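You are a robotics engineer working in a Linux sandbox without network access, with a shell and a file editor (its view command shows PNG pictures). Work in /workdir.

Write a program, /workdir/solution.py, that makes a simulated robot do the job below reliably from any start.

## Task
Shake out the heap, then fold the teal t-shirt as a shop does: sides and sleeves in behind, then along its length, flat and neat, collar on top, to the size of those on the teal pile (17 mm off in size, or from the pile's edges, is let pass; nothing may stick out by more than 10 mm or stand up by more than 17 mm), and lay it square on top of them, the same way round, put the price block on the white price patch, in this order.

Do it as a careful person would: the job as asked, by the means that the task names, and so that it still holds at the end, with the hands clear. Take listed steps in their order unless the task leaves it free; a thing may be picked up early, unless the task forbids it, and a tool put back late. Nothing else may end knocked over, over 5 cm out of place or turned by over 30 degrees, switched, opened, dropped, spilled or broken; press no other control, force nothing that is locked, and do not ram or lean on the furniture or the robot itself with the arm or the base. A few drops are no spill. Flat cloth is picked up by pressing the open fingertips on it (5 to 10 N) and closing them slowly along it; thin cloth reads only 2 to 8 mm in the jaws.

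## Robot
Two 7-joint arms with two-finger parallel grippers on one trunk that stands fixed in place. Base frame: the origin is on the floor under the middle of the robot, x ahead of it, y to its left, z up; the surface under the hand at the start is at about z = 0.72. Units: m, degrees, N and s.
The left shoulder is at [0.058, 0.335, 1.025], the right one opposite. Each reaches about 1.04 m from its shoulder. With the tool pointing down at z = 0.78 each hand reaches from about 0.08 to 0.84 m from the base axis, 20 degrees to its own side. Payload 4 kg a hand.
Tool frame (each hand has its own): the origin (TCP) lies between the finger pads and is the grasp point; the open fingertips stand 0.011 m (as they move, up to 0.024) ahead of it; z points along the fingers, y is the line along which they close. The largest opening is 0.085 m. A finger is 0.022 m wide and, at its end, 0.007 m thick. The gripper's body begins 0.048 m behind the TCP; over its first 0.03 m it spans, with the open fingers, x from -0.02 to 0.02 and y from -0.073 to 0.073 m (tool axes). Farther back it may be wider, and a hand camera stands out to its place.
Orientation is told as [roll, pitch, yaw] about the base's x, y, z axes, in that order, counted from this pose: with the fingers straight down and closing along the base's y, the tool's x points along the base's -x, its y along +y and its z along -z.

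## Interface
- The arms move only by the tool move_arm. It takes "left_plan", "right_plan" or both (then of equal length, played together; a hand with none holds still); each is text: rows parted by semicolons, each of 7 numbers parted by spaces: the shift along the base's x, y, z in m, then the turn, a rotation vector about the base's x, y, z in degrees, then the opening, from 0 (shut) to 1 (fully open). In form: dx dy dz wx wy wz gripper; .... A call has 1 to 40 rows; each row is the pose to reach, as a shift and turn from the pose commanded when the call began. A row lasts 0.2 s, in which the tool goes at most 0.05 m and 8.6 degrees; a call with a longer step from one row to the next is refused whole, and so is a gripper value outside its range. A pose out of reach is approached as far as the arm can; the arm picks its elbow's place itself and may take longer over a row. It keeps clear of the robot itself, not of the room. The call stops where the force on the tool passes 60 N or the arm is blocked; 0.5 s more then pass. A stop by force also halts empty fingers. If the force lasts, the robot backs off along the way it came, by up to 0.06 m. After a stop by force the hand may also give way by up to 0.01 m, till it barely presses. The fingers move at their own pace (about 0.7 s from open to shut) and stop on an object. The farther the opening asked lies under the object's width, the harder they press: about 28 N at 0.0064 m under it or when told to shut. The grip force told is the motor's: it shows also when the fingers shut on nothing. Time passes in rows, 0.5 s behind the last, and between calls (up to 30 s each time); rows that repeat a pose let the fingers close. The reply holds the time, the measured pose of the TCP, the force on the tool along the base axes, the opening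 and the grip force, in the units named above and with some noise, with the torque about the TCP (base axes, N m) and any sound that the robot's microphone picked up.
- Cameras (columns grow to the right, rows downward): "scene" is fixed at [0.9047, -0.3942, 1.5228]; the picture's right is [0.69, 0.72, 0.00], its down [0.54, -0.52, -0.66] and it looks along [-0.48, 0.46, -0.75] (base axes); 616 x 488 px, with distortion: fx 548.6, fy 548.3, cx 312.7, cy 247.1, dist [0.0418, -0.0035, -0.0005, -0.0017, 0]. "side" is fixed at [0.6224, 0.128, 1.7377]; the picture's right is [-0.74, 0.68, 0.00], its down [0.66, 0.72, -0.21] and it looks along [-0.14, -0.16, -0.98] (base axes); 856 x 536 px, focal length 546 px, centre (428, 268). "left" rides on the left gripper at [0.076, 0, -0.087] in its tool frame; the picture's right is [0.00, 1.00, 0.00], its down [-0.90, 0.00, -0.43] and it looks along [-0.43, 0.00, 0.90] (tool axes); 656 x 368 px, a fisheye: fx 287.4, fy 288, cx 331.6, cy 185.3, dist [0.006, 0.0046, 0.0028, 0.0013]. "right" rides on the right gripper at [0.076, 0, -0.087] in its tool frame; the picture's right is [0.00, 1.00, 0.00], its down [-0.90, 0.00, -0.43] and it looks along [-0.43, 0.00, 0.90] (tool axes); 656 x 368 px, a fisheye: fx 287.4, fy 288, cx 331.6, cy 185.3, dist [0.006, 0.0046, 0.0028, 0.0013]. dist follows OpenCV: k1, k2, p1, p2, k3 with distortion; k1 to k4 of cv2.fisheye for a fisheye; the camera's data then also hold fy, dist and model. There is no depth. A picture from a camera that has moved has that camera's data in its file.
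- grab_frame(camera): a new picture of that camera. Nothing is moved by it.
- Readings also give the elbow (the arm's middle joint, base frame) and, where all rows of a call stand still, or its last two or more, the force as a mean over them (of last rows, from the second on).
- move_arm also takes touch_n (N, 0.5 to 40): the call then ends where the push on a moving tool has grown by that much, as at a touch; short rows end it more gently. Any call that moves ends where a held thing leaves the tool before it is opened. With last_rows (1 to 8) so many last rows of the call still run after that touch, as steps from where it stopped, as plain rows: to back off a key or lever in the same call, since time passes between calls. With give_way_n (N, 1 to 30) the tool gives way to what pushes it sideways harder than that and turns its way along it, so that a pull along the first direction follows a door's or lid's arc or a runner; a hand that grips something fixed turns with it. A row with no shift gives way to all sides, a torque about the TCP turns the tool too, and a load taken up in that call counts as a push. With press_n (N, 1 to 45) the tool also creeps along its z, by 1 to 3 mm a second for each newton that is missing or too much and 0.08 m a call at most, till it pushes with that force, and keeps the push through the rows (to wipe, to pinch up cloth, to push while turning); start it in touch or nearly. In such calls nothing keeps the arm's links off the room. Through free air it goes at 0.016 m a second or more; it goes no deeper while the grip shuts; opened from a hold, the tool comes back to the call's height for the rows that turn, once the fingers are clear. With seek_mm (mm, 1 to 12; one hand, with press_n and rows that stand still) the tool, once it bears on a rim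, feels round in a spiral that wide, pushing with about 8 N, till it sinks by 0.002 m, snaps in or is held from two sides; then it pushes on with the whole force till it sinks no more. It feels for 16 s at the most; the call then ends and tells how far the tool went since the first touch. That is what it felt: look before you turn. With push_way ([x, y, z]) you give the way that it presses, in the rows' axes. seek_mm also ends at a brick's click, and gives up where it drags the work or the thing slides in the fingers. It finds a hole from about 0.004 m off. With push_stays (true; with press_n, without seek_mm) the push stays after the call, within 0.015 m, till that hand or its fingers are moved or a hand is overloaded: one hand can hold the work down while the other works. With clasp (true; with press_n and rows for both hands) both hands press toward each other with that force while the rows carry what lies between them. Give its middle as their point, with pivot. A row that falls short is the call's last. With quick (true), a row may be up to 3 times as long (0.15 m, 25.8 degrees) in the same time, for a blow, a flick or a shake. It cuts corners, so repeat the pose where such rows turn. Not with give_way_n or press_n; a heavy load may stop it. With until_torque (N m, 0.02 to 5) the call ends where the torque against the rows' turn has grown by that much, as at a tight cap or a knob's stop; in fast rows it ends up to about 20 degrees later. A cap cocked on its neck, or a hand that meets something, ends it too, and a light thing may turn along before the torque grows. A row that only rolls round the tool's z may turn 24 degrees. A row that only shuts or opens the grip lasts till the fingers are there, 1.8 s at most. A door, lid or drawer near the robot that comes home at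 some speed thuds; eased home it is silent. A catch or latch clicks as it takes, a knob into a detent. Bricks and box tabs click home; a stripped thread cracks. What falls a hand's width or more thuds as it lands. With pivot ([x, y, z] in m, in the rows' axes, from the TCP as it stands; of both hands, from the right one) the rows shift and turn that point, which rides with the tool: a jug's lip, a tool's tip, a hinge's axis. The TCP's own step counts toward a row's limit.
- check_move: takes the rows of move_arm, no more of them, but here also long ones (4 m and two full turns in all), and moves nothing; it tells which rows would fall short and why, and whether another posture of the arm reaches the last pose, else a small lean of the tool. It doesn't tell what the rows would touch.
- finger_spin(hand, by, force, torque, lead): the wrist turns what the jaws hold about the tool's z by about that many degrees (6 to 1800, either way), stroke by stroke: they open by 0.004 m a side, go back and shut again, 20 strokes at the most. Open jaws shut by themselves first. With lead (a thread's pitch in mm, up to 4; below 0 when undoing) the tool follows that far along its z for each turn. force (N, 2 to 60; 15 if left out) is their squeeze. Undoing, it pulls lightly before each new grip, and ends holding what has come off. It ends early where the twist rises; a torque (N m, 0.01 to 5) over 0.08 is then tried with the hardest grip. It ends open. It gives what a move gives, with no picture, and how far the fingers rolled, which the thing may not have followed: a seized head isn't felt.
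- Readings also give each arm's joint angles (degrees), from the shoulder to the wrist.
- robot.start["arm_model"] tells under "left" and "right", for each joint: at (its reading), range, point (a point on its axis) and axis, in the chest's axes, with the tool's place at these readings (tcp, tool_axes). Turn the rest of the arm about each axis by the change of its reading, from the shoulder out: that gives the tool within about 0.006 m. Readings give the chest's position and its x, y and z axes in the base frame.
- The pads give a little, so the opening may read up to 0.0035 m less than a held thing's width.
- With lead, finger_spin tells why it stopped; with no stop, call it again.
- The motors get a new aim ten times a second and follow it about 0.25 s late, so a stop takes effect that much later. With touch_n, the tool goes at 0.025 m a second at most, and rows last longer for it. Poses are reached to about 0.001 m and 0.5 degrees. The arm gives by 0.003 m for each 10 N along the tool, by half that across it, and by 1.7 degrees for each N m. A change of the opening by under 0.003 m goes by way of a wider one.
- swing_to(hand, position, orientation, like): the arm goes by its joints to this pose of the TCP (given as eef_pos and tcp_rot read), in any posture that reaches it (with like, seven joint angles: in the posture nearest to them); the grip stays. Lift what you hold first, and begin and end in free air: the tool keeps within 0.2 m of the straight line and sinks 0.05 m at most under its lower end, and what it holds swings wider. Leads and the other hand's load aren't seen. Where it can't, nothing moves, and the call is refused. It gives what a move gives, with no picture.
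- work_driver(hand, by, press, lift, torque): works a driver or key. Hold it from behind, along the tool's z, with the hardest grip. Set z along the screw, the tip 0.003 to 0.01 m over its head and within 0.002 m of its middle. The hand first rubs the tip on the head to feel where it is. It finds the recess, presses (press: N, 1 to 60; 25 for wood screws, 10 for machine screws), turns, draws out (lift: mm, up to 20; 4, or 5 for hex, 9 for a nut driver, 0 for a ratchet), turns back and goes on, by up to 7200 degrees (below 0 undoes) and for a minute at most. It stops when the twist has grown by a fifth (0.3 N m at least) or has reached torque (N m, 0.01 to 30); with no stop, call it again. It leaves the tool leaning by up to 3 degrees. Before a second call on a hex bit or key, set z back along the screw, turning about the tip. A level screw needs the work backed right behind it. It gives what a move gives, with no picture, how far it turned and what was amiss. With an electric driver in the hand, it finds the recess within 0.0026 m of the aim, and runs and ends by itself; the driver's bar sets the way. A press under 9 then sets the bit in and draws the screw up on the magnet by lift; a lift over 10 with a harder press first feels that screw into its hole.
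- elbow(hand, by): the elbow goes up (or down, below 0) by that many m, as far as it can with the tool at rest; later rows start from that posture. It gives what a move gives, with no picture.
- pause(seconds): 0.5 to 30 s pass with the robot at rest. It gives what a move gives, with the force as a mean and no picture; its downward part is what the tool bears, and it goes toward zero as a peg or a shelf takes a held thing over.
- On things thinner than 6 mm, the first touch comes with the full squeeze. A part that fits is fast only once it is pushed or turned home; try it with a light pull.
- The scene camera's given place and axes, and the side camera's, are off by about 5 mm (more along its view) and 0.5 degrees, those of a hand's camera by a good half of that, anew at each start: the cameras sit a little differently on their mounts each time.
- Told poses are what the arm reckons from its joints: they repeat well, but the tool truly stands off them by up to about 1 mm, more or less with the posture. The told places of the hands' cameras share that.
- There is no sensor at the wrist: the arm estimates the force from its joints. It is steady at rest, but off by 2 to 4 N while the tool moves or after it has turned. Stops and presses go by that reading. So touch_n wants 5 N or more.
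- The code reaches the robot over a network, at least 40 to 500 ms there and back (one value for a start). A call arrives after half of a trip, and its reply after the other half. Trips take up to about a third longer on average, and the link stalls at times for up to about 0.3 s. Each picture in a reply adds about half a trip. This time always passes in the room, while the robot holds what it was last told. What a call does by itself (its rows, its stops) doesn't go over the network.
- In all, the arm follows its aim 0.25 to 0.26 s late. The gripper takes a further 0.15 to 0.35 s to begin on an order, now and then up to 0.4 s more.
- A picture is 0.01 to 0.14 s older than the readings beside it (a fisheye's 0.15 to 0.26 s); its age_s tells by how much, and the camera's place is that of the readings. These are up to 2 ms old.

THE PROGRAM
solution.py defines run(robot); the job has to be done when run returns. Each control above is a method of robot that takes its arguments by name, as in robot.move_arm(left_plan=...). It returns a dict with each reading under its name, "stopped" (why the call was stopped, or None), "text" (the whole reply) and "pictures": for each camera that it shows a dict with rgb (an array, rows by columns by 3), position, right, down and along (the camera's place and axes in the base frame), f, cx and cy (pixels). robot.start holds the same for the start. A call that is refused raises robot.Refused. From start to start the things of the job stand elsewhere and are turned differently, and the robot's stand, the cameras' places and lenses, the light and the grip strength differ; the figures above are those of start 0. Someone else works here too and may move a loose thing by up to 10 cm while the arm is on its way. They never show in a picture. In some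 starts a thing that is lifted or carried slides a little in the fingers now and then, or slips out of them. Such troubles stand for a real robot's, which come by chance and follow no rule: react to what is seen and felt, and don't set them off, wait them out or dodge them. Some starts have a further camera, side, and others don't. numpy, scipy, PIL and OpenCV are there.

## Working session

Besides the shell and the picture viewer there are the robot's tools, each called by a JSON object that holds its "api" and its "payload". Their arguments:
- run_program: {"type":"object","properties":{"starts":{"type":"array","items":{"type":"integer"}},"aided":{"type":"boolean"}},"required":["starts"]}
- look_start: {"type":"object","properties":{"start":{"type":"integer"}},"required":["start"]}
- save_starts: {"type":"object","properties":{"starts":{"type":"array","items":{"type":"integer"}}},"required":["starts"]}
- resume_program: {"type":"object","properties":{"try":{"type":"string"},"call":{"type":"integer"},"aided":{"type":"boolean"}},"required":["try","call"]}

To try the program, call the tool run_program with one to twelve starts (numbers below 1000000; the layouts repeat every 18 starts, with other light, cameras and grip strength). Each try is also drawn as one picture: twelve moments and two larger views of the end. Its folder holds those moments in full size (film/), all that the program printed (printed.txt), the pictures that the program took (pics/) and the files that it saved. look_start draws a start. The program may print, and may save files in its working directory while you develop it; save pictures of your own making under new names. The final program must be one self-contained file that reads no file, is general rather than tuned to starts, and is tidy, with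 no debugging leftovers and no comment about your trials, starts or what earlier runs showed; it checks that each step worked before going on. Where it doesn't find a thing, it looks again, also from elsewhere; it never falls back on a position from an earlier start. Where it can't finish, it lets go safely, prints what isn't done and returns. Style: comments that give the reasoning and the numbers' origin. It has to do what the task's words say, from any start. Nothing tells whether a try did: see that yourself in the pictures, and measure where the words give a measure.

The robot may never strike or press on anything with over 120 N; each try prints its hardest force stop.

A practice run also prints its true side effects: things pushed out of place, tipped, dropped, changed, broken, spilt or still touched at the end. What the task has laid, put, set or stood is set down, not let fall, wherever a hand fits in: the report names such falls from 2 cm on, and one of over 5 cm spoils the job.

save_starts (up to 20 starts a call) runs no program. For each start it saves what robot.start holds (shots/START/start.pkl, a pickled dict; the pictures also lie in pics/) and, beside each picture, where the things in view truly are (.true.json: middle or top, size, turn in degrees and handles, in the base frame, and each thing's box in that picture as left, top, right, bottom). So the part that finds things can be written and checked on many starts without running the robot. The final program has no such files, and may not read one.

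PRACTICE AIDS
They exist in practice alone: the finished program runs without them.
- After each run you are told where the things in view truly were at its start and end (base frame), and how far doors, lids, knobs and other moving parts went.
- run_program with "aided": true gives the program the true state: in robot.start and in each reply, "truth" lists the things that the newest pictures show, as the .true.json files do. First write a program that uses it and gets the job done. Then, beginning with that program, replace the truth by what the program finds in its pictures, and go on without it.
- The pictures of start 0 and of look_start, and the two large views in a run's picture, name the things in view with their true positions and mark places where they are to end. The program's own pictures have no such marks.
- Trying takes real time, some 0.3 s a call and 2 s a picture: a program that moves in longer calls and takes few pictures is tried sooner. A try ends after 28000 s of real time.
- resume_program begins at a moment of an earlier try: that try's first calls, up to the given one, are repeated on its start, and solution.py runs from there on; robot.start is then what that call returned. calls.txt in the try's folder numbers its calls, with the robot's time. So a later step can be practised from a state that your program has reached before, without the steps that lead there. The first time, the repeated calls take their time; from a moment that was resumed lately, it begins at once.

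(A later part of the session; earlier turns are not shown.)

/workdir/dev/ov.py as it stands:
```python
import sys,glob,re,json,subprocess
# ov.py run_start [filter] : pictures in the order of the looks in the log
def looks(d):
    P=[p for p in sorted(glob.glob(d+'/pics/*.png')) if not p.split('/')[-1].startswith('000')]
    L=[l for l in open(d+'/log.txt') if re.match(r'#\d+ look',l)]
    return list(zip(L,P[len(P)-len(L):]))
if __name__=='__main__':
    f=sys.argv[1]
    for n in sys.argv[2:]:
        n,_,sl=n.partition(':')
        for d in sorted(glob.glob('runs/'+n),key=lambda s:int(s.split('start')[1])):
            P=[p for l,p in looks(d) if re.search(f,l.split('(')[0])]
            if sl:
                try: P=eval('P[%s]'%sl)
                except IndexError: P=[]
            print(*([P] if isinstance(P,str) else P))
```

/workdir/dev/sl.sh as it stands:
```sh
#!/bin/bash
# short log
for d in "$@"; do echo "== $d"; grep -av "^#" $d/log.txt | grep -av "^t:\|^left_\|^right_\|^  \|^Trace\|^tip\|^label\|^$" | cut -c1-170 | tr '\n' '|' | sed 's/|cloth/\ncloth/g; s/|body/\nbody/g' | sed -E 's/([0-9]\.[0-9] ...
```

{"api": "run_program", "payload": {"starts": [20,25,26,27,31,35,36,37,39,40,42,51], "aided": false}}

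```text
start 20: the program ran to its end; ended at 341 s after 145 calls; force stops 0; side effects: none; picture: runs/038_start20/film.png
truly, at the start (base frame, m): teal t-shirt middle [0.742, 0.124, 0.755], its own corners (two of the hem, then the upper outer ends) [[0.735, 0.08, 0.721], [0.715, 0.13, 0.722], [0.732, 0.24, 0.721], [0.8, 0.084, 0.721]], the middle of its top edge [0.743, 0.153, 0.777], 18% lying open; price block middle [0.573, 0.375, 0.735], turned -108.0 degrees; white price patch top [0.582, -0.236, 0.729], turned -85.0 degrees; market board middle [0.717, -0.225, 0.724], turned -85.0 degrees; folded teal t-shirt middle [0.765, -0.224, 0.76], turned -84.0 degrees; folded teal t-shirt middle [0.765, -0.218, 0.739], turned -87.0 degrees
truly, at the end (base frame, m): teal t-shirt middle [0.755, -0.226, 0.781], its own corners (two of the hem, then the upper outer ends) [[0.837, -0.184, 0.779], [0.827, -0.244, 0.782], [0.81, -0.167, 0.789], [0.821, -0.246, 0.78]], the middle of its top edge [0.868, -0.23, 0.772], 28% lying open; price block middle [0.581, -0.238, 0.744], turned -86.0 degrees; white price patch top [0.582, -0.236, 0.729], turned -85.0 degrees; folded teal t-shirt middle [0.765, -0.224, 0.76], turned -84.0 degrees; market board middle [0.717, -0.225, 0.724], turned -85.0 degrees; folded teal t-shirt middle [0.765, -0.218, 0.739], turned -87.0 degrees

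start 25: the program ran to its end; ended at 352 s after 157 calls; force stops 0; side effects: none; picture: runs/038_start25/film.png
truly, at the start (base frame, m): teal t-shirt middle [0.742, 0.124, 0.755], its own corners (two of the hem, then the upper outer ends) [[0.735, 0.08, 0.721], [0.715, 0.13, 0.722], [0.732, 0.24, 0.721], [0.8, 0.084, 0.721]], the middle of its top edge [0.743, 0.153, 0.777], 18% lying open; price block middle [0.576, 0.358, 0.735], turned -62.0 degrees; white price patch top [0.571, -0.224, 0.729], turned -95.0 degrees; market board middle [0.705, -0.236, 0.724], turned -95.0 degrees; folded teal t-shirt middle [0.753, -0.244, 0.76], turned -94.0 degrees; folded teal t-shirt middle [0.751, -0.244, 0.739], turned -97.0 degrees
truly, at the end (base frame, m): teal t-shirt middle [0.743, -0.242, 0.783], its own corners (two of the hem, then the upper outer ends) [[0.835, -0.207, 0.775], [0.818, -0.29, 0.777], [0.783, -0.186, 0.789], [0.784, -0.281, 0.783]], the middle of its top edge [0.849, -0.238, 0.772], 27% lying open; price block middle [0.571, -0.223, 0.744], turned -95.0 degrees; white price patch top [0.571, -0.224, 0.729], turned -95.0 degrees; folded teal t-shirt middle [0.753, -0.244, 0.76], turned -94.0 degrees; folded teal t-shirt middle [0.751, -0.244, 0.739], turned -97.0 degrees; market board middle [0.705, -0.236, 0.724], turned -95.0 degrees
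Setback: the price block is not in the right hand

start 26: the program ran to its end; ended at 403 s after 161 calls; force stops 0; side effects: none; picture: runs/038_start26/film.png
truly, at the start (base frame, m): teal t-shirt middle [0.742, 0.15, 0.755], its own corners (two of the hem, then the upper outer ends) [[0.749, 0.193, 0.721], [0.769, 0.143, 0.722], [0.752, 0.034, 0.721], [0.684, 0.189, 0.721]], the middle of its top edge [0.741, 0.12, 0.777], 18% lying open; price block middle [0.535, 0.355, 0.735], turned -96.0 degrees; white price patch top [0.597, -0.228, 0.729], turned -94.0 degrees
truly, at the end (base frame, m): teal t-shirt middle [0.771, -0.243, 0.782], its own corners (two of the hem, then the upper outer ends) [[0.859, -0.219, 0.788], [0.854, -0.285, 0.775], [0.818, -0.184, 0.787], [0.806, -0.286, 0.787]], the middle of its top edge [0.882, -0.237, 0.772], 28% lying open; price block middle [0.596, -0.226, 0.744], turned -93.0 degrees; white price patch top [0.597, -0.228, 0.729], turned -94.0 degrees; bottle of white paint middle [0.837, -0.48, 1.179], turned -99.0 degrees; folded teal t-shirt middle [0.78, -0.243, 0.76], turned -92.0 degrees; market board middle [0.732, -0.237, 0.724], turned -94.0 degrees; bottle cap middle [0.837, -0.48, 1.256], turned -99.0 degrees; folded teal t-shirt middle [0.778, -0.242, 0.739], turned -95.0 degrees
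Setback: the price block is not in the left hand

start 27: the program ran to its end; ended at 488 s after 218 calls; force stops 0; side effects: none; picture: runs/038_start27/film.png
truly, at the start (base frame, m): teal t-shirt middle [0.742, 0.15, 0.755], its own corners (two of the hem, then the upper outer ends) [[0.749, 0.193, 0.721], [0.769, 0.143, 0.722], [0.752, 0.034, 0.721], [0.684, 0.189, 0.721]], the middle of its top edge [0.741, 0.12, 0.777], 18% lying open; price block middle [0.534, 0.374, 0.735], turned -94.0 degrees; white price patch top [0.569, -0.227, 0.729], turned -91.0 degrees; market board middle [0.704, -0.23, 0.724], turned -91.0 degrees; folded teal t-shirt middle [0.752, -0.234, 0.76], turned -90.0 degrees; folded teal t-shirt middle [0.75, -0.232, 0.739], turned -93.0 degrees
truly, at the end (base frame, m): teal t-shirt middle [0.747, -0.231, 0.783], its own corners (two of the hem, then the upper outer ends) [[0.831, -0.201, 0.779], [0.819, -0.239, 0.775], [0.8, -0.168, 0.789], [0.803, -0.274, 0.786]], the middle of its top edge [0.857, -0.22, 0.772], 27% lying open; price block middle [0.57, -0.229, 0.744], turned -92.0 degrees; white price patch top [0.569, -0.227, 0.729], turned -91.0 degrees; folded teal t-shirt middle [0.752, -0.234, 0.76], turned -90.0 degrees; folded teal t-shirt middle [0.75, -0.232, 0.739], turned -93.0 degrees; market board middle [0.704, -0.23, 0.724], turned -91.0 degrees
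Setback: a move was stopped in row 20 (left hand): the held thing left the tool; the commanded pose is now the measured one
Setback: the price block is not in the left hand

start 31: the program ran to its end; ended at 390 s after 158 calls; force stops 0; side effects: none; picture: runs/038_start31/film.png
truly, at the start (base frame, m): teal t-shirt middle [0.739, 0.127, 0.752], its own corners (two of the hem, then the upper outer ends) [[0.818, 0.132, 0.721], [0.746, 0.123, 0.721], [0.69, 0.226, 0.721], [0.794, 0.051, 0.721]], the middle of its top edge [0.655, 0.15, 0.725], 20% lying open; price block middle [0.543, 0.35, 0.735], turned -68.0 degrees; white price patch top [0.581, -0.253, 0.729], turned -88.0 degrees; market board middle [0.716, -0.249, 0.724], turned -88.0 degrees; folded teal t-shirt middle [0.764, -0.25, 0.76], turned -87.0 degrees; folded teal t-shirt middle [0.764, -0.246, 0.739], turned -90.0 degrees
truly, at the end (base frame, m): teal t-shirt middle [0.756, -0.254, 0.783], its own corners (two of the hem, then the upper outer ends) [[0.845, -0.219, 0.78], [0.84, -0.308, 0.773], [0.796, -0.193, 0.788], [0.794, -0.245, 0.79]], the middle of its top edge [0.861, -0.251, 0.775], 27% lying open; price block middle [0.582, -0.253, 0.744], turned -88.0 degrees; white price patch top [0.581, -0.253, 0.729], turned -88.0 degrees; bottle of white paint middle [0.837, -0.48, 1.179], turned -99.0 degrees; folded teal t-shirt middle [0.764, -0.25, 0.76], turned -87.0 degrees; market board middle [0.716, -0.249, 0.724], turned -88.0 degrees; folded teal t-shirt middle [0.764, -0.246, 0.739], turned -90.0 degrees

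start 35: the program ran to its end; ended at 439 s after 177 calls; force stops 0; side effects: none; picture: runs/038_start35/film.png
truly, at the start (base frame, m): teal t-shirt middle [0.742, 0.15, 0.755], its own corners (two of the hem, then the upper outer ends) [[0.749, 0.193, 0.721], [0.769, 0.143, 0.722], [0.752, 0.034, 0.721], [0.684, 0.189, 0.721]], the middle of its top edge [0.741, 0.12, 0.777], 18% lying open; price block middle [0.561, 0.35, 0.735], turned -90.0 degrees; white price patch top [0.57, -0.239, 0.729], turned -91.0 degrees; market board middle [0.705, -0.241, 0.724], turned -91.0 degrees; folded teal t-shirt middle [0.753, -0.245, 0.76], turned -90.0 degrees; folded teal t-shirt middle [0.752, -0.242, 0.739], turned -92.0 degrees
truly, at the end (base frame, m): teal t-shirt middle [0.744, -0.238, 0.782], its own corners (two of the hem, then the upper outer ends) [[0.827, -0.205, 0.784], [0.812, -0.27, 0.78], [0.783, -0.18, 0.789], [0.79, -0.264, 0.781]], the middle of its top edge [0.856, -0.241, 0.772], 27% lying open; price block middle [0.569, -0.236, 0.744], turned -89.0 degrees; white price patch top [0.57, -0.239, 0.729], turned -91.0 degrees; folded teal t-shirt middle [0.753, -0.241, 0.76], turned -90.0 degrees; folded teal t-shirt middle [0.752, -0.241, 0.739], turned -92.0 degrees; market board middle [0.705, -0.241, 0.724], turned -91.0 degrees
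Setback: the price block is not in the left hand

start 36: the program ran to its end; ended at 1049 s after 468 calls; force stops 0; side effects: none; picture: runs/038_start36/film.png
truly, at the start (base frame, m): teal t-shirt middle [0.745, 0.146, 0.752], its own corners (two of the hem, then the upper outer ends) [[0.666, 0.142, 0.721], [0.738, 0.151, 0.721], [0.794, 0.048, 0.721], [0.69, 0.223, 0.721]], the middle of its top edge [0.829, 0.124, 0.725], 20% lying open; price block middle [0.563, 0.337, 0.735], turned -105.0 degrees; white price patch top [0.568, -0.25, 0.729], turned -90.0 degrees; market board middle [0.703, -0.251, 0.724], turned -90.0 degrees; folded teal t-shirt middle [0.751, -0.254, 0.76], turned -89.0 degrees; folded teal t-shirt middle [0.749, -0.251, 0.739], turned -92.0 degrees
truly, at the end (base frame, m): teal t-shirt middle [0.676, 0.134, 0.729], its own corners (two of the hem, then the upper outer ends) [[0.741, 0.152, 0.721], [0.712, 0.392, 0.723], [0.899, 0.105, 0.729], [0.554, -0.049, 0.725]], the middle of its top edge [0.679, -0.03, 0.723], 64% lying open; price block middle [0.563, 0.337, 0.735], turned -105.0 degrees; white price patch top [0.568, -0.25, 0.729], turned -90.0 degrees; folded teal t-shirt middle [0.751, -0.254, 0.76], turned -89.0 degrees; folded teal t-shirt middle [0.749, -0.251, 0.739], turned -92.0 degrees; market board middle [0.703, -0.251, 0.724], turned -90.0 degrees
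Setback: the sides are not folded in evenly
Setback: the sides are not folded in evenly
Not done: the shirt is not folded onto the pile, and the price block is not on its patch (the time for trying again is used up)

start 37: the program ran to its end; ended at 355 s after 152 calls; force stops 0; side effects: none; picture: runs/038_start37/film.png
truly, at the start (base frame, m): teal t-shirt middle [0.742, 0.123, 0.755], its own corners (two of the hem, then the upper outer ends) [[0.735, 0.08, 0.721], [0.715, 0.13, 0.722], [0.733, 0.239, 0.721], [0.8, 0.084, 0.721]], the middle of its top edge [0.743, 0.153, 0.777], 18% lying open; price block middle [0.568, 0.35, 0.735], turned -78.0 degrees; white price patch top [0.571, -0.207, 0.729], turned -96.0 degrees
truly, at the end (base frame, m): teal t-shirt middle [0.745, -0.225, 0.782], its own corners (two of the hem, then the upper outer ends) [[0.823, -0.192, 0.783], [0.837, -0.273, 0.775], [0.803, -0.175, 0.793], [0.807, -0.247, 0.783]], the middle of its top edge [0.854, -0.249, 0.772], 28% lying open; price block middle [0.573, -0.206, 0.744], turned -96.0 degrees; white price patch top [0.571, -0.207, 0.729], turned -96.0 degrees; folded teal t-shirt middle [0.753, -0.229, 0.76], turned -95.0 degrees; folded teal t-shirt middle [0.751, -0.231, 0.739], turned -98.0 degrees; market board middle [0.706, -0.221, 0.724], turned -96.0 degrees

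start 39: the program ran to its end; ended at 585 s after 250 calls; force stops 0; side effects: none; picture: runs/038_start39/film.png
truly, at the start (base frame, m): teal t-shirt middle [0.745, 0.146, 0.752], its own corners (two of the hem, then the upper outer ends) [[0.666, 0.142, 0.721], [0.738, 0.151, 0.721], [0.794, 0.048, 0.721], [0.69, 0.223, 0.721]], the middle of its top edge [0.829, 0.124, 0.725], 20% lying open; price block middle [0.546, 0.348, 0.735], turned -123.0 degrees; white price patch top [0.595, -0.251, 0.729], turned -90.0 degrees; market board middle [0.73, -0.251, 0.724], turned -90.0 degrees; folded teal t-shirt middle [0.778, -0.253, 0.76], turned -89.0 degrees; folded teal t-shirt middle [0.776, -0.25, 0.739], turned -91.0 degrees
truly, at the end (base frame, m): teal t-shirt middle [0.769, -0.25, 0.784], its own corners (two of the hem, then the upper outer ends) [[0.852, -0.203, 0.778], [0.859, -0.294, 0.772], [0.805, -0.195, 0.79], [0.793, -0.251, 0.775]], the middle of its top edge [0.875, -0.259, 0.772], 26% lying open; price block middle [0.595, -0.252, 0.744], turned -90.0 degrees; white price patch top [0.595, -0.251, 0.729], turned -90.0 degrees; folded teal t-shirt middle [0.778, -0.253, 0.76], turned -89.0 degrees; market board middle [0.73, -0.251, 0.724], turned -90.0 degrees; folded teal t-shirt middle [0.776, -0.25, 0.739], turned -91.0 degrees

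start 40: the program ran to its end; ended at 766 s after 333 calls; force stops 0; side effects: none; picture: runs/038_start40/film.png
truly, at the start (base frame, m): teal t-shirt middle [0.745, 0.146, 0.752], its own corners (two of the hem, then the upper outer ends) [[0.666, 0.141, 0.721], [0.738, 0.151, 0.721], [0.794, 0.048, 0.721], [0.69, 0.223, 0.721]], the middle of its top edge [0.829, 0.124, 0.725], 20% lying open; price block middle [0.578, 0.353, 0.735], turned -88.0 degrees; white price patch top [0.585, -0.243, 0.729], turned -84.0 degrees; market board middle [0.719, -0.229, 0.724], turned -84.0 degrees; folded teal t-shirt middle [0.767, -0.227, 0.76], turned -83.0 degrees; folded teal t-shirt middle [0.767, -0.219, 0.739], turned -85.0 degrees
truly, at the end (base frame, m): teal t-shirt middle [0.757, -0.222, 0.782], its own corners (two of the hem, then the upper outer ends) [[0.824, -0.189, 0.783], [0.844, -0.24, 0.773], [0.806, -0.149, 0.786], [0.816, -0.245, 0.786]], the middle of its top edge [0.865, -0.212, 0.772], 27% lying open; price block middle [0.586, -0.243, 0.744], turned -83.0 degrees; white price patch top [0.585, -0.243, 0.729], turned -84.0 degrees; bottle of white paint middle [0.837, -0.48, 1.179], turned -99.0 degrees; folded teal t-shirt middle [0.767, -0.227, 0.76], turned -83.0 degrees; market board middle [0.719, -0.229, 0.724], turned -84.0 degrees; folded teal t-shirt middle [0.767, -0.219, 0.739], turned -85.0 degrees
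Setback: the sides are not folded in evenly

start 42: the program ran to its end; ended at 427 s after 187 calls; force stops 0; side effects: none; picture: runs/038_start42/film.png
truly, at the start (base frame, m): teal t-shirt middle [0.742, 0.15, 0.755], its own corners (two of the hem, then the upper outer ends) [[0.749, 0.194, 0.721], [0.769, 0.144, 0.722], [0.752, 0.034, 0.721], [0.684, 0.19, 0.721]], the middle of its top edge [0.741, 0.121, 0.777], 18% lying open; price block middle [0.571, 0.396, 0.735], turned -76.0 degrees; white price patch top [0.586, -0.215, 0.729], turned -97.0 degrees; market board middle [0.72, -0.23, 0.724], turned -97.0 degrees
truly, at the end (base frame, m): teal t-shirt middle [0.758, -0.237, 0.782], its own corners (two of the hem, then the upper outer ends) [[0.847, -0.213, 0.772], [0.83, -0.283, 0.777], [0.816, -0.184, 0.792], [0.805, -0.283, 0.787]], the middle of its top edge [0.868, -0.252, 0.772], 28% lying open; price block middle [0.585, -0.211, 0.744], turned -96.0 degrees; white price patch top [0.586, -0.215, 0.729], turned -97.0 degrees; folded teal t-shirt middle [0.767, -0.239, 0.76], turned -95.0 degrees; market board middle [0.72, -0.23, 0.724], turned -97.0 degrees; folded teal t-shirt middle [0.765, -0.24, 0.739], turned -98.0 degrees

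start 51: the program ran to its end; ended at 349 s after 144 calls; force stops 0; side effects: none; picture: runs/038_start51/film.png
truly, at the start (base frame, m): teal t-shirt middle [0.745, 0.146, 0.752], its own corners (two of the hem, then the upper outer ends) [[0.666, 0.141, 0.721], [0.738, 0.151, 0.721], [0.794, 0.048, 0.721], [0.69, 0.223, 0.721]], the middle of its top edge [0.829, 0.124, 0.725], 20% lying open; price block middle [0.536, 0.353, 0.735], turned -104.0 degrees; white price patch top [0.589, -0.234, 0.729], turned -92.0 degrees; market board middle [0.724, -0.239, 0.724], turned -92.0 degrees; folded teal t-shirt middle [0.772, -0.243, 0.76], turned -91.0 degrees
truly, at the end (base frame, m): teal t-shirt middle [0.762, -0.243, 0.782], its own corners (two of the hem, then the upper outer ends) [[0.848, -0.212, 0.781], [0.838, -0.273, 0.777], [0.825, -0.196, 0.792], [0.805, -0.255, 0.781]], the middle of its top edge [0.875, -0.249, 0.772], 28% lying open; price block middle [0.589, -0.233, 0.744], turned -91.0 degrees; white price patch top [0.589, -0.234, 0.729], turned -92.0 degrees; bottle of white paint middle [0.837, -0.48, 1.179], turned -99.0 degrees; folded teal t-shirt middle [0.772, -0.243, 0.76], turned -91.0 degrees; market board middle [0.724, -0.239, 0.724], turned -92.0 degrees; folded teal t-shirt middle [0.77, -0.241, 0.739], turned -93.0 degrees
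```

```bash
cd /workdir; dev/sl.sh runs/038_*; python3 dev/pm.py 038
```

```text
== runs/038_start20
pile [ 0.76  -0.226] 6.3 [0.227 0.184]|top 0.768
cloth 25400 0.0|fit [0.853 0.445] -117 0.48 False|corner [0.747 0.243] 0.29 0.35|span 0.473
cloth 86620 0.0|fit [0.471 0.11 ] 12 1.0 False|corner [ 0.811 -0.065] 0.31 0.37|span 0.480
cloth 96018 0.46|fit [0.517 0.08 ] 19 0.96 True
cloth 126374 0.94|open? [0.523 0.099] -0.5 0.432 [0.311 0.31  0.308] [ 0.157 -0.173]
body 0.94 [0.523 0.099] -0.5 0.432 0.276 [[156, -155], [155, -155], [153, -154], [159, -169], [152, -127]]|tuck [4.0, 3.2]
body 0.97 [0.53  0.075] 5.7 0.456 0.276 [[129, -117], [119, -124], [107, -133], [92, -158], [82, -118]]|first [0.073 0.088]|tuck [3.5, 3.5]|pile [ 0.76  -0.226] 5.9 [0.227 0.185]
body 0.96 [0.523 0.104] -0.8 0.432 0.281 [[89, -99], [88, -87], [89, -80], [87, -78], [93, -80]]|fold [0.709 0.105] 0.0 0.045|cross [6.1, 6.1]|packet [[-1.0, -4.0], [9.0, 13.0]] [24. 25. 30. 37. 38.] 1.0 [(0.02, -1), (0.07, -1)] [[-0.009, 0.058], [0.036, 0.055]]|packet [[1.0, 1.0], [6.0, 5.0]] [22. 22. 27. 31. 32.] 0.97 [] []|
== runs/038_start25
pile [ 0.75  -0.241] -4.0 [0.229 0.184]|top 0.768
cloth 26486 0.0|fit [ 0.488 -0.089] 44 0.49 False|corner [0.747 0.24 ] 0.3 0.35|span 0.468
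cloth 96100 0.0|fit [0.499 0.082] 17 0.86 False|corner [ 0.858 -0.061] 0.32 0.37|span 0.484
cloth 89340 0.1|fit [0.509 0.084] 15 0.96 True
cloth 131584 0.93|open? [0.52  0.114] -1.7 0.443 [0.315 0.313 0.309] [ 0.16  -0.179]
body 0.93 [0.52  0.114] -1.7 0.443 0.277 [[156, -159], [157, -156], [155, -150], [160, -191], [149, -162]]|tuck [3.2, 4.0]
body 0.97 [0.525 0.079] 7.3 0.449 0.281 [[126, -115], [116, -117], [99, -125], [86, -209], [77, -148]]|first [0.08  0.078]|tuck [3.2, 3.6]|pile [ 0.751 -0.241] -4.0 [0.23  0.185]
body 1.03 [0.525 0.112] 2.5 0.439 0.279 [[90, -94], [88, -87], [85, -84], [79, -82], [72, -87]]|fold [0.709 0.121] 0.3 0.044|cross [6.8, 4.8]|packet [[-5.0, 6.0], [4.0, 2.0]] [30. 31. 39. 47. 49.] 1.09 [] [[0.026, 0.066]]|packet [[-1.0, 6.0], [3.0, 3.0]] [29. 30. 35. 39. 39.] 1.06 [] []|PRINT Setback: the price block is not in the right hand|
== runs/038_start26
pile [ 0.777 -0.24 ] -1.8 [0.225 0.182]|top 0.769
cloth 25712 0.0|fit [0.514 0.351] -42 0.45 False|corner [0.748 0.03 ] 0.28 0.35|span 0.462
cloth 87718 0.0|fit [0.502 0.06 ] 23 0.94 False|corner [ 0.867 -0.048] 0.31 0.37|span 0.495
cloth 90731 0.15|fit [0.512 0.082] 15 1.0 True
cloth 130247 0.92|open? [0.526 0.103] 0.0 0.435 [0.318 0.318 0.316] [ 0.17  -0.159]
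body 0.92 [0.526 0.103] 0.0 0.435 0.272 [[159, -159], [159, -159], [158, -159], [168, -158], [142, -144]]|tuck [3.9, 3.7]
body 0.95 [0.533 0.069] 7.5 0.466 0.273 [[129, -116], [118, -124], [100, -135], [86, -148], [80, -134]]|first [0.075 0.083]|tuck [2.8, 3.9]|pile [ 0.777 -0.241] -1.8 [0.225 0.183]
body 0.98 [0.521 0.097] 2.2 0.435 0.279 [[94, -92], [87, -88], [85, -83], [81, -81], [81, -83]]|fold [0.712 0.106] 1.4 0.044|cross [5.5, 6.0]|packet [[-4.0, 0.0], [-1.0, 4.0]] [16. 19. 28. 36. 37.] 0.98 [] [[0.032, -0.013], [-0.031, 0.065]]|packet [[-1.0, -0.0], [-2.0, 4.0]] [17. 19. 24. 30. 34.] 0.98 [] [[0.023, -0.013]]|packet [[-0.0, 0.0], [-2.0, 4.0]] [16. 18. 24. 29. 31.] 0.98 [] []|PRINT Setback: the price block is not in the left hand|
== runs/038_start27
pile [ 0.751 -0.235] 0.0 [0.225 0.182]|top 0.769
cloth 25163 0.0|fit [0.506 0.354] -42 0.45 False|corner [0.741 0.033] 0.28 0.35|span 0.468
cloth 96438 0.0|fit [0.514 0.07 ] 21 1.0 False|corner [ 0.877 -0.047] 0.32 0.37|span 0.482
cloth 99750 0.48|fit [0.51  0.086] 17 1.0 True|PRINT Setback: a move was stopped in row 20 (left hand): the held thing left the tool; the commanded pose is now the measured one
cloth 29249 0.14|fit [0.636 0.417] -83 0.59 False|corner [0.732 0.176] 0.23 0.35|span 0.435
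cloth 78655 0.0|fit [0.461 0.234] -27 0.65 False|corner [0.889 0.238] 0.29 0.35|span 0.488
cloth 85654 0.05|fit [0.468 0.101] 14 1.0 True
cloth 129166 0.9|open? [0.52  0.118] -2.0 0.435 [0.312 0.306 0.303] [ 0.155 -0.187]
body 0.9 [0.52  0.118] -2.0 0.435 0.278 [[155, -158], [154, -153], [155, -149], [154, -196], [133, -166]]|tuck [4.4, 3.2]
body 0.9 [0.523 0.09 ] 5.6 0.443 0.282 [[128, -118], [118, -119], [100, -127], [86, -216], [74, -151]]|first [0.077 0.089]|tuck [4.4, 2.9]|pile [ 0.751 -0.235] 0.0 [0.226 0.182]
body 0.94 [0.523 0.115] -0.1 0.429 0.282 [[88, -91], [87, -86], [86, -83], [83, -80], [78, -84]]|fold [0.71  0.117] -1.0 0.044|cross [6.1, 4.7]|packet [[-2.0, 5.0], [1.0, -5.0]] [20. 23. 33. 39. 39.] 1.03 [] []|packet [[3.0, 3.0], [-2.0, -5.0]] [21. 21. 27. 33. 34.] 0.98 [] []|PRINT Setback: the price block is not in the left hand|
== runs/038_start31
pile [ 0.763 -0.25 ] 2.9 [0.227 0.184]|top 0.768
cloth 27419 0.0|fit [1.028 0.315] -148 0.54 False|corner [0.7   0.244] 0.28 0.35|span 0.469
cloth 97122 0.0|fit [0.533 0.082] 15 1.0 False|corner [ 0.885 -0.078] 0.3 0.37|span 0.492
cloth 83079 0.0|fit [0.474 0.113] 9 0.99 True
cloth 129158 0.94|open? [0.522 0.108] -0.8 0.44 [0.311 0.306 0.305] [ 0.167 -0.178]
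body 0.94 [0.522 0.108] -0.8 0.44 0.278 [[154, -157], [153, -153], [153, -151], [165, -177], [135, -151]]|tuck [3.1, 2.8]
body 0.94 [0.524 0.083] 5.7 0.446 0.28 [[123, -118], [118, -120], [104, -126], [91, -171], [84, -147]]|first [0.079 0.085]|tuck [3.7, 2.8]|pile [ 0.764 -0.25 ] 2.8 [0.228 0.185]
body 0.99 [0.516 0.111] 0.4 0.433 0.281 [[84, -97], [86, -85], [86, -79], [87, -75], [86, -77]]|fold [0.701 0.118] 0.5 0.043|cross [5.3, 4.3]|packet [[-6.0, -4.0], [2.0, 1.0]] [24. 26. 38. 46. 48.] 1.02 [] [[0.036, 0.04], [0.021, 0.007], [0.063, -0.068]]|packet [[-5.0, -4.0], [2.0, 3.0]] [24. 24. 31. 38. 39.] 0.99 [] [[0.063, -0.065], [0.021, 0.01]]|packet [[-5.0, -4.0], [2.0, 5.0]] [23. 24. 30. 37. 38.] 0.99 [] [[0.063, -0.068], [0.021, 0.019]]|packet [[-5.0, -5.0], [2.0, 6.0]] [22. 24. 31. 35. 38.] 1.0 [] []|
== runs/038_start35
pile [ 0.75  -0.241] 0.6 [0.226 0.183]|top 0.765
cloth 24981 0.0|fit [ 0.713 -0.178] 77 0.46 False|corner [0.742 0.035] 0.28 0.35|span 0.462
cloth 78971 0.0|fit [0.48  0.093] 19 1.0 False|corner [ 0.84  -0.043] 0.3 0.37|span 0.491
cloth 92838 0.33|fit [0.507 0.092] 16 0.93 True
cloth 125832 0.88|open? [0.525 0.106] -1.2 0.436 [0.307 0.307 0.305] [ 0.17  -0.154]
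body 0.88 [0.525 0.106] -1.2 0.436 0.273 [[153, -154], [154, -153], [153, -153], [167, -152], [138, -134]]|tuck [4.0, 3.6]
body 0.93 [0.524 0.078] 4.1 0.447 0.278 [[132, -119], [120, -124], [107, -131], [90, -141], [76, -130]]|first [0.075 0.099]|tuck [3.2, 3.6]|pile [ 0.75  -0.241] 0.0 [0.227 0.184]
body 0.95 [0.523 0.12 ] -3.5 0.441 0.277 [[88, -94], [88, -86], [85, -82], [83, -78], [81, -81]]|fold [0.71  0.111] -3.8 0.044|cross [6.1, 6.1]|packet [[-5.0, -5.0], [4.0, 9.0]] [24. 25. 34. 47. 53.] 1.0 [(-0.03, -1), (0.02, -1), (0.07, -1)] [[0.064, -0.008], [0.028, 0.037], [0.001, 0.061], [0.061, 0.049]]|packet [[0.0, -1.0], [2.0, -2.0]] [23. 24. 29. 38. 39.] 0.99 [] [[0.043, 0.052], [0.007, 0.058]]|packet [[0.0, 3.0], [1.0, -3.0]] [25. 25. 30. 38. 39.] 1.01 [] [[0.025, 0.031]]|packet [[0.0, 3.0], [1.0, -3.0]] [23. 24. 29. 36. 37.] 1.01 [] [[0.025, 0.037]]|packet [[0.0, 4.0], [1.0, -3.0]] [25. 25. 31. 37. 38.] 1.01 [] []|PRINT Setback: the price block is not in the left hand|
== runs/038_start36
pile [ 0.752 -0.251] 0.9 [0.226 0.183]|top 0.767
cloth 29424 0.02|fit [ 0.621 -0.146] 60 0.55 False|corner [0.801 0.035] 0.3 0.35|span 0.455
cloth 101522 0.44|fit [0.89  0.323] -120 0.45 False|corner [0.617 0.153] 0.26 0.35|span 0.297
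cloth 41451 0.19|fit [ 0.558 -0.161] 56 0.65 False|corner [ 0.757 -0.015] 0.31 0.35|span 0.479
cloth 92221 0.84|fit [0.632 0.332] -68 1.0 True
cloth 124066 0.9|open? [0.534 0.092] 1.7 0.442 [0.307 0.299 0.295] [ 0.154 -0.17 ]
body 0.9 [0.534 0.092] 1.7 0.442 0.281 [[152, -155], [150, -149], [148, -145], [155, -177], [141, -138]]|tuck [3.1, 3.1]
body 0.96 [0.538 0.067] 8.4 0.439 0.283 [[126, -116], [117, -120], [102, -122], [89, -197], [82, -139]]|first [0.088 0.097]|tuck [3.9, 2.9]|pile [ 0.753 -0.251] 1.1 [0.227 0.184]
body 0.91 [0.535 0.099] 0.3 0.44 0.283 [[90, -99], [91, -91], [97, -86], [99, -76], [117, -77]]|PRINT Setback: the sides are not folded in evenly
cloth 75079 0.9|fit [0.712 0.417] -88 0.38 False|corner [0.948 0.029] 0.28 0.35|span 0.442
cloth 73731 0.2|fit [ 0.96  -0.057] 136 0.58 False|corner [ 0.82  -0.013] 0.3 0.35|span 0.488
cloth 80244 0.0|fit [0.641 0.362] -78 0.59 False|corner [0.941 0.124] 0.29 0.35|span 0.479
cloth 106859 0.0|fit [0.881 0.315] -114 0.45 False|corner [0.989 0.165] 0.28 0.35|span 0.502
cloth 86504 0.0|fit [0.649 0.36 ] -71 0.93 False|corner [ 0.541 -0.04 ] 0.13 0.3|span 0.460
cloth 111646 0.0|fit [0.883 0.332] -114 0.42 False|corner [ 0.852 -0.098] 0.27 0.35|span 0.482
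cloth 83282 0.0|fit [0.628 0.365] -76 0.97 False|corner [ 0.544 -0.04 ] 0.27 0.3|span 0.459
cloth 108402 0.0|fit [ 0.634 -0.098] 55 0.45 False|corner [0.981 0.158] 0.26 0.35|span 0.504
cloth 84592 0.09|fit [0.622 0.365] -71 0.94 True
cloth 124356 0.91|open? [0.525 0.115] -1.7 0.436 [0.313 0.306 0.298] [ 0.158 -0.162]
body 0.91 [0.525 0.115] -1.7 0.436 0.281 [[153, -160], [154, -152], [153, -144], [171, -165], [159, -137]]|tuck [3.1, 2.9]
body 0.93 [0.524 0.093] 4.6 0.436 0.284 [[130, -116], [116, -119], [100, -124], [85, -170], [84, -145]]|first [0.082 0.093]|tuck [3.6, 2.3]|again [3.6, 3.6]|pile [ 0.752 -0.252] 1.4 [0.227 0.184]
body 0.94 [0.523 0.128] -2.6 0.437 0.285 [[84, -102], [89, -88], [94, -82], [96, -74], [110, -70]]|PRINT Setback: the sides are not folded in evenly
cloth 71280 0.91|fit [ 0.74  -0.187] 92 0.38 False|corner [0.932 0.045] 0.27 0.35|span 0.446
cloth 68970 0.27|fit [0.643 0.365] -89 0.62 False|corner [0.804 0.005] 0.31 0.35|span 0.476
cloth 93306 0.0|fit [0.636 0.338] -66 0.62 False|corner [0.978 0.162] 0.29 0.35|span 0.488
cloth 59984 0.0|fit [0.58  0.386] -77 0.52 False|corner [0.819 0.061] 0.28 0.35|span 0.496
cloth 87289 0.0|fit [0.65  0.362] -74 0.96 False|corner [ 0.544 -0.042] 0.19 0.3|span 0.463
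cloth 117305 0.0|fit [0.57  0.193] -17 0.48 False|corner [ 0.874 -0.091] 0.28 0.35|span 0.476
cloth 91908 0.0|PRINT Not done: the shirt is not folded onto the pile, and the price block is not on its patch (the time for trying again is used up)|
== runs/038_start37
pile [ 0.751 -0.227] -5.5 [0.229 0.184]|top 0.766
cloth 26883 0.0|fit [ 0.498 -0.085] 45 0.51 False|corner [0.754 0.247] 0.29 0.35|span 0.483
cloth 81719 0.0|fit [0.473 0.121] 11 0.99 False|corner [ 0.812 -0.059] 0.33 0.37|span 0.489
cloth 100850 0.44|fit [0.525 0.084] 18 0.97 True
cloth 131572 0.91|open? [0.524 0.101] 0.2 0.437 [0.318 0.317 0.319] [ 0.177 -0.163]
body 0.91 [0.524 0.101] 0.2 0.437 0.273 [[160, -158], [158, -159], [159, -160], [175, -163], [149, -142]]|tuck [3.2, 3.2]
body 0.93 [0.529 0.072] 8.7 0.459 0.275 [[134, -117], [120, -126], [107, -138], [90, -156], [81, -141]]|first [0.081 0.085]|tuck [4.0, 3.2]|pile [ 0.751 -0.228] -5.4 [0.23  0.184]
body 0.99 [0.521 0.113] -1.1 0.438 0.276 [[88, -97], [89, -86], [93, -81], [95, -75], [105, -72]]|fold [0.705 0.116] 2.5 0.046|cross [5.5, 6.0]|packet [[-2.0, 3.0], [4.0, 11.0]] [26. 30. 35. 47. 48.] 1.04 [(0.02, -1), (0.07, -1)] [[0.032, 0.052], [-0.001, 0.067], [-0.037, 0.067], [0.005, 0.028]]|packet [[-0.0, 11.0], [3.0, -1.0]] [25. 27. 31. 34. 35.] 1.03 [(0.02, 1), (0.07, 1)] []|packet [[-0.0, 1.0], [3.0, -1.0]] [25. 28. 31. 37. 38.] 1.02 [] []|
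== runs/038_start39
pile [ 0.778 -0.254] 1.2 [0.226 0.184]|top 0.767
cloth 29058 0.02|fit [ 0.61  -0.145] 59 0.54 False|corner [0.792 0.035] 0.3 0.35|span 0.460
cloth 110266 0.78|fit [ 0.661 -0.1  ] 59 0.46 False|corner [0.985 0.183] 0.26 0.35|span 0.492
cloth 84983 0.0|fit [0.626 0.365] -72 0.97 False|corner [ 0.533 -0.04 ] 0.22 0.3|span 0.455
cloth 80563 0.0|fit [0.481 0.095] 13 0.59 False|corner [ 0.821 -0.075] 0.3 0.35|span 0.489
cloth 91292 0.0|fit [0.482 0.117] 11 0.96 False|corner [ 0.823 -0.07 ] 0.27 0.37|span 0.488
cloth 87855 0.06|fit [0.471 0.108] 13 1.0 True
cloth 128496 0.96|open? [0.519 0.124] -3.1 0.444 [0.315 0.309 0.302] [ 0.172 -0.183]
body 0.96 [0.519 0.124] -3.1 0.444 0.279 [[156, -159], [156, -153], [152, -148], [170, -197], [149, -147]]|tuck [3.2, 2.9]
body 0.98 [0.519 0.1  ] 1.4 0.433 0.282 [[129, -117], [118, -119], [104, -121], [90, -190], [82, -138]]|first [0.087 0.109]|tuck [3.2, 4.0]|pile [ 0.779 -0.254] 0.8 [0.227 0.184]
body 0.94 [0.526 0.134] -4.7 0.439 0.287 [[89, -98], [89, -88], [85, -87], [78, -81], [82, -79]]|fold [0.714 0.117] -3.7 0.045|cross [7.2, 5.0]|packet [[0.0, -5.0], [2.0, 2.0]] [23. 28. 36. 52. 53.] 1.01 [] [[0.015, 0.031], [0.039, 0.058], [-0.003, 0.064], [0.051, 0.025], [-0.021, 0.031], [0.027, -0.002]]|packet [[1.0, -6.0], [-0.0, 3.0]] [24. 25. 32. 42. 43.] 0.98 [] [[0.012, 0.022], [0.009, 0.064]]|packet [[0.0, -6.0], [-1.0, 3.0]] [-8. 26. 32. 40. 41.] 0.99 [] [[0.015, 0.019], [-0.033, 0.013]]|packet [[0.0, -6.0], [-1.0, 3.0]] [ 5. 25. 31. 39. 40.] 0.99 [] [[0.021, 0.022]]|packet [[0.0, -5.0], [-1.0, 2.0]] [22. 25. 31. 38. 38.] 0.99 [] []|
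== runs/038_start40
pile [ 0.763 -0.227] 7.6 [0.226 0.184]|top 0.768
cloth 30533 0.02|fit [0.929 0.426] -116 0.51 False|corner [0.674 0.248] 0.31 0.35|span 0.465
cloth 101590 0.89|fit [0.514 0.104] 10 0.93 True
cloth 131249 0.92|open? [0.525 0.09 ] 2.4 0.442 [0.32  0.319 0.319] [ 0.158 -0.162]
body 0.92 [0.525 0.09 ] 2.4 0.442 0.271 [[160, -160], [159, -160], [157, -160], [158, -160], [145, -141]]|tuck [3.6, 3.6]
body 0.98 [0.531 0.068] 7.9 0.469 0.271 [[129, -118], [119, -125], [109, -136], [94, -152], [87, -133]]|first [0.075 0.09 ]|tuck [3.1, 3.1]|pile [ 0.763 -0.227] 7.6 [0.227 0.184]
body 0.9 [0.524 0.106] -2.1 0.435 0.273 [[83, -99], [89, -84], [93, -74], [97, -66], [107, -64]]|PRINT Setback: the sides are not folded in evenly
cloth 72494 0.88|fit [ 0.739 -0.203] 93 0.41 False|corner [0.944 0.043] 0.25 0.35|span 0.458
cloth 78057 0.34|fit [0.445 0.121] 4 0.52 False|corner [ 0.803 -0.035] 0.27 0.35|span 0.499
cloth 89573 0.0|fit [0.639 0.359] -71 0.94 False|corner [ 0.535 -0.027] 0.26 0.37|span 0.470
cloth 89350 0.95|fit [0.489 0.122] 8 0.42 False|corner [0.907 0.135] 0.29 0.35|span 0.458
cloth 89651 0.43|fit [0.432 0.154] -11 0.59 False|corner [ 0.803 -0.057] 0.27 0.35|span 0.503
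cloth 89541 0.0|fit [0.654 0.365] -73 0.82 False|corner [ 0.538 -0.013] 0.3 0.37|span 0.440
cloth 104966 0.19|fit [0.902 0.304] -124 0.44 False|corner [0.984 0.17 ] 0.29 0.35|span 0.500
cloth 89572 0.07|fit [0.613 0.359] -68 0.97 True
cloth 129545 0.92|open? [0.527 0.109] -0.2 0.443 [0.319 0.314 0.308] [ 0.148 -0.167]
body 0.92 [0.527 0.109] -0.2 0.443 0.273 [[158, -161], [158, -156], [157, -149], [148, -175], [128, -153]]|tuck [4.8, 4.5]
body 0.95 [0.532 0.077] 7.6 0.452 0.275 [[130, -121], [120, -125], [102, -131], [89, -205], [84, -140]]|first [0.084 0.088]|tuck [4.8, 3.9]|pile [ 0.763 -0.227] 7.4 [0.227 0.184]
body 0.98 [0.526 0.114] 0.1 0.445 0.277 [[85, -93], [87, -86], [88, -79], [90, -73], [94, -74]]|fold [0.715 0.121] 2.0 0.044|cross [5.9, 5.3]|packet [[-4.0, -3.0], [2.0, 13.0]] [22. 23. 33. 45. 46.] 0.95 [(-0.03, -1), (0.02, -1), (0.07, -1)] [[0.022, 0.067], [0.031, 0.031], [-0.014, 0.061], [0.058, 0.055]]|packet [[-1.0, 4.0], [1.0, 1.0]] [19. 21. 26. 36. 37.] 0.97 [] [[0.052, 0.034], [0.016, 0.052]]|packet [[-0.0, 7.0], [1.0, -2.0]] [21. 21. 26. 34. 35.] 0.98 [(0.02, 1), (0.07, 1)] [[0.022, 0.034]]|packet [[-0.0, 1.0], [1.0, -2.0]] [20. 20. 26. 34. 35.] 0.98 [] [[0.043, 0.043]]|packet [[1.0, 3.0], [0.0, -3.0]] [20. 21. 27. 34. 34.] 0.98 [] []|
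== runs/038_start42
pile [ 0.765 -0.235] -5.8 [0.228 0.184]|top 0.769
cloth 26243 0.0|fit [0.518 0.358] -44 0.48 False|corner [0.743 0.03 ] 0.28 0.35|span 0.455
cloth 62777 0.29|fit [ 0.929 -0.115] 152 0.66 False|corner [0.841 0.044] 0.29 0.35|span 0.502
cloth 88500 0.0|fit [0.654 0.361] -75 1.0 False|corner [ 0.542 -0.043] 0.2 0.3|span 0.471
cloth 118896 0.0|fit [0.565 0.198] -23 0.48 False|corner [0.999 0.161] 0.31 0.35|span 0.504
cloth 94945 0.24|fit [0.624 0.347] -66 0.97 True
cloth 131334 0.92|open? [0.529 0.073] 3.7 0.442 [0.319 0.317 0.313] [ 0.175 -0.157]
body 0.92 [0.529 0.073] 3.7 0.442 0.273 [[161, -158], [158, -159], [152, -160], [186, -156], [150, -132]]|tuck [3.6, 3.6]
body 0.97 [0.532 0.042] 9.3 0.459 0.277 [[129, -119], [124, -127], [112, -136], [95, -145], [85, -126]]|first [0.075 0.09 ]|tuck [4.3, 3.1]|pile [ 0.766 -0.235] -5.6 [0.229 0.185]
body 0.94 [0.527 0.085] 1.2 0.437 0.278 [[88, -96], [90, -88], [91, -82], [89, -74], [90, -76]]|fold [0.711 0.095] 2.0 0.046|cross [6.0, 6.5]|packet [[-4.0, -4.0], [3.0, 8.0]] [25. 26. 33. 42. 44.] 0.99 [(0.02, -1), (0.07, -1)] [[0.024, 0.061], [0.036, -0.041]]|packet [[-2.0, 4.0], [3.0, -0.0]] [23. 24. 28. 33. 34.] 0.98 [] []|
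== runs/038_start51
pile [ 0.769 -0.242] -1.2 [0.224 0.183]|top 0.769
cloth 29524 0.02|fit [ 0.615 -0.145] 59 0.52 False|corner [0.8   0.034] 0.3 0.35|span 0.470
cloth 99688 0.0|fit [0.516 0.095] 15 1.0 False|corner [ 0.867 -0.066] 0.28 0.37|span 0.496
cloth 99800 0.86|fit [0.509 0.107] 13 0.93 True
cloth 127850 0.91|open? [0.526 0.103] 0.0 0.436 [0.309 0.312 0.314] [ 0.17  -0.157]
body 0.91 [0.526 0.103] 0.0 0.436 0.271 [[155, -154], [156, -156], [154, -159], [168, -157], [145, -138]]|tuck [3.2, 4.0]
body 0.94 [0.532 0.069] 7.4 0.457 0.273 [[131, -120], [123, -127], [109, -139], [92, -152], [83, -137]]|first [0.08  0.087]|tuck [3.6, 3.6]|pile [ 0.769 -0.242] -1.2 [0.225 0.182]
body 0.89 [0.521 0.106] -2.4 0.434 0.279 [[83, -102], [90, -86], [95, -77], [97, -68], [103, -67]]|fold [0.709 0.109] 0.6 0.046|cross [6.0, 7.2]|packet [[0.0, 5.0], [4.0, 5.0]] [23. 23. 31. 36. 38.] 0.94 [] []|packet [[2.0, 2.0], [2.0, 6.0]] [16. 20. 25. 31. 33.] 0.93 [] []|
038_start20 ends [-122.  117.] edges [[85, -86], [85, -92], [92, -98], [95, -100], [92, -98]] W 195 print [-27. -12.] top []
038_start25 ends [-120.  116.] edges [[83, -91], [88, -93], [97, -96], [101, -93], [100, -87]] W 197 print [-25.  -3.] top []
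038_start26 ends [-112.  114.] edges [[85, -84], [85, -89], [92, -96], [93, -95], [94, -90]] W 191 print [-27.   1.] top []
038_start27 ends [-113.  118.] edges [[79, -85], [84, -87], [93, -88], [95, -88], [97, -84]] W 185 print [-16.  -8.] top []
038_start31 ends [-118.  110.] edges [[85, -88], [85, -93], [88, -98], [88, -100], [85, -100]] W 189 print [-26. -11.] top []
038_start35 ends [-115.  114.] edges [[89, -79], [89, -82], [94, -88], [97, -90], [93, -84]] W 187 print [-24.  -4.] top []
038_start37 ends [-120.  116.] edges [[89, -85], [90, -89], [92, -91], [95, -93], [90, -91]] W 188 print [-30. -13.] top []
038_start39 ends [-114.  115.] edges [[88, -84], [86, -89], [86, -94], [85, -96], [81, -94]] W 184 print [-22. -24.] top []
038_start40 ends [-115.  116.] edges [[89, -81], [90, -82], [95, -88], [96, -90], [95, -84]] W 188 print [-24.  -6.] top []
038_start42 ends [-119.  115.] edges [[88, -88], [90, -93], [96, -93], [98, -92], [98, -91]] W 193 print [-25.  -2.] top []
038_start51 ends [-117.  116.] edges [[81, -88], [86, -89], [94, -97], [94, -99], [93, -99]] W 195 print [-27. -14.] top []
```

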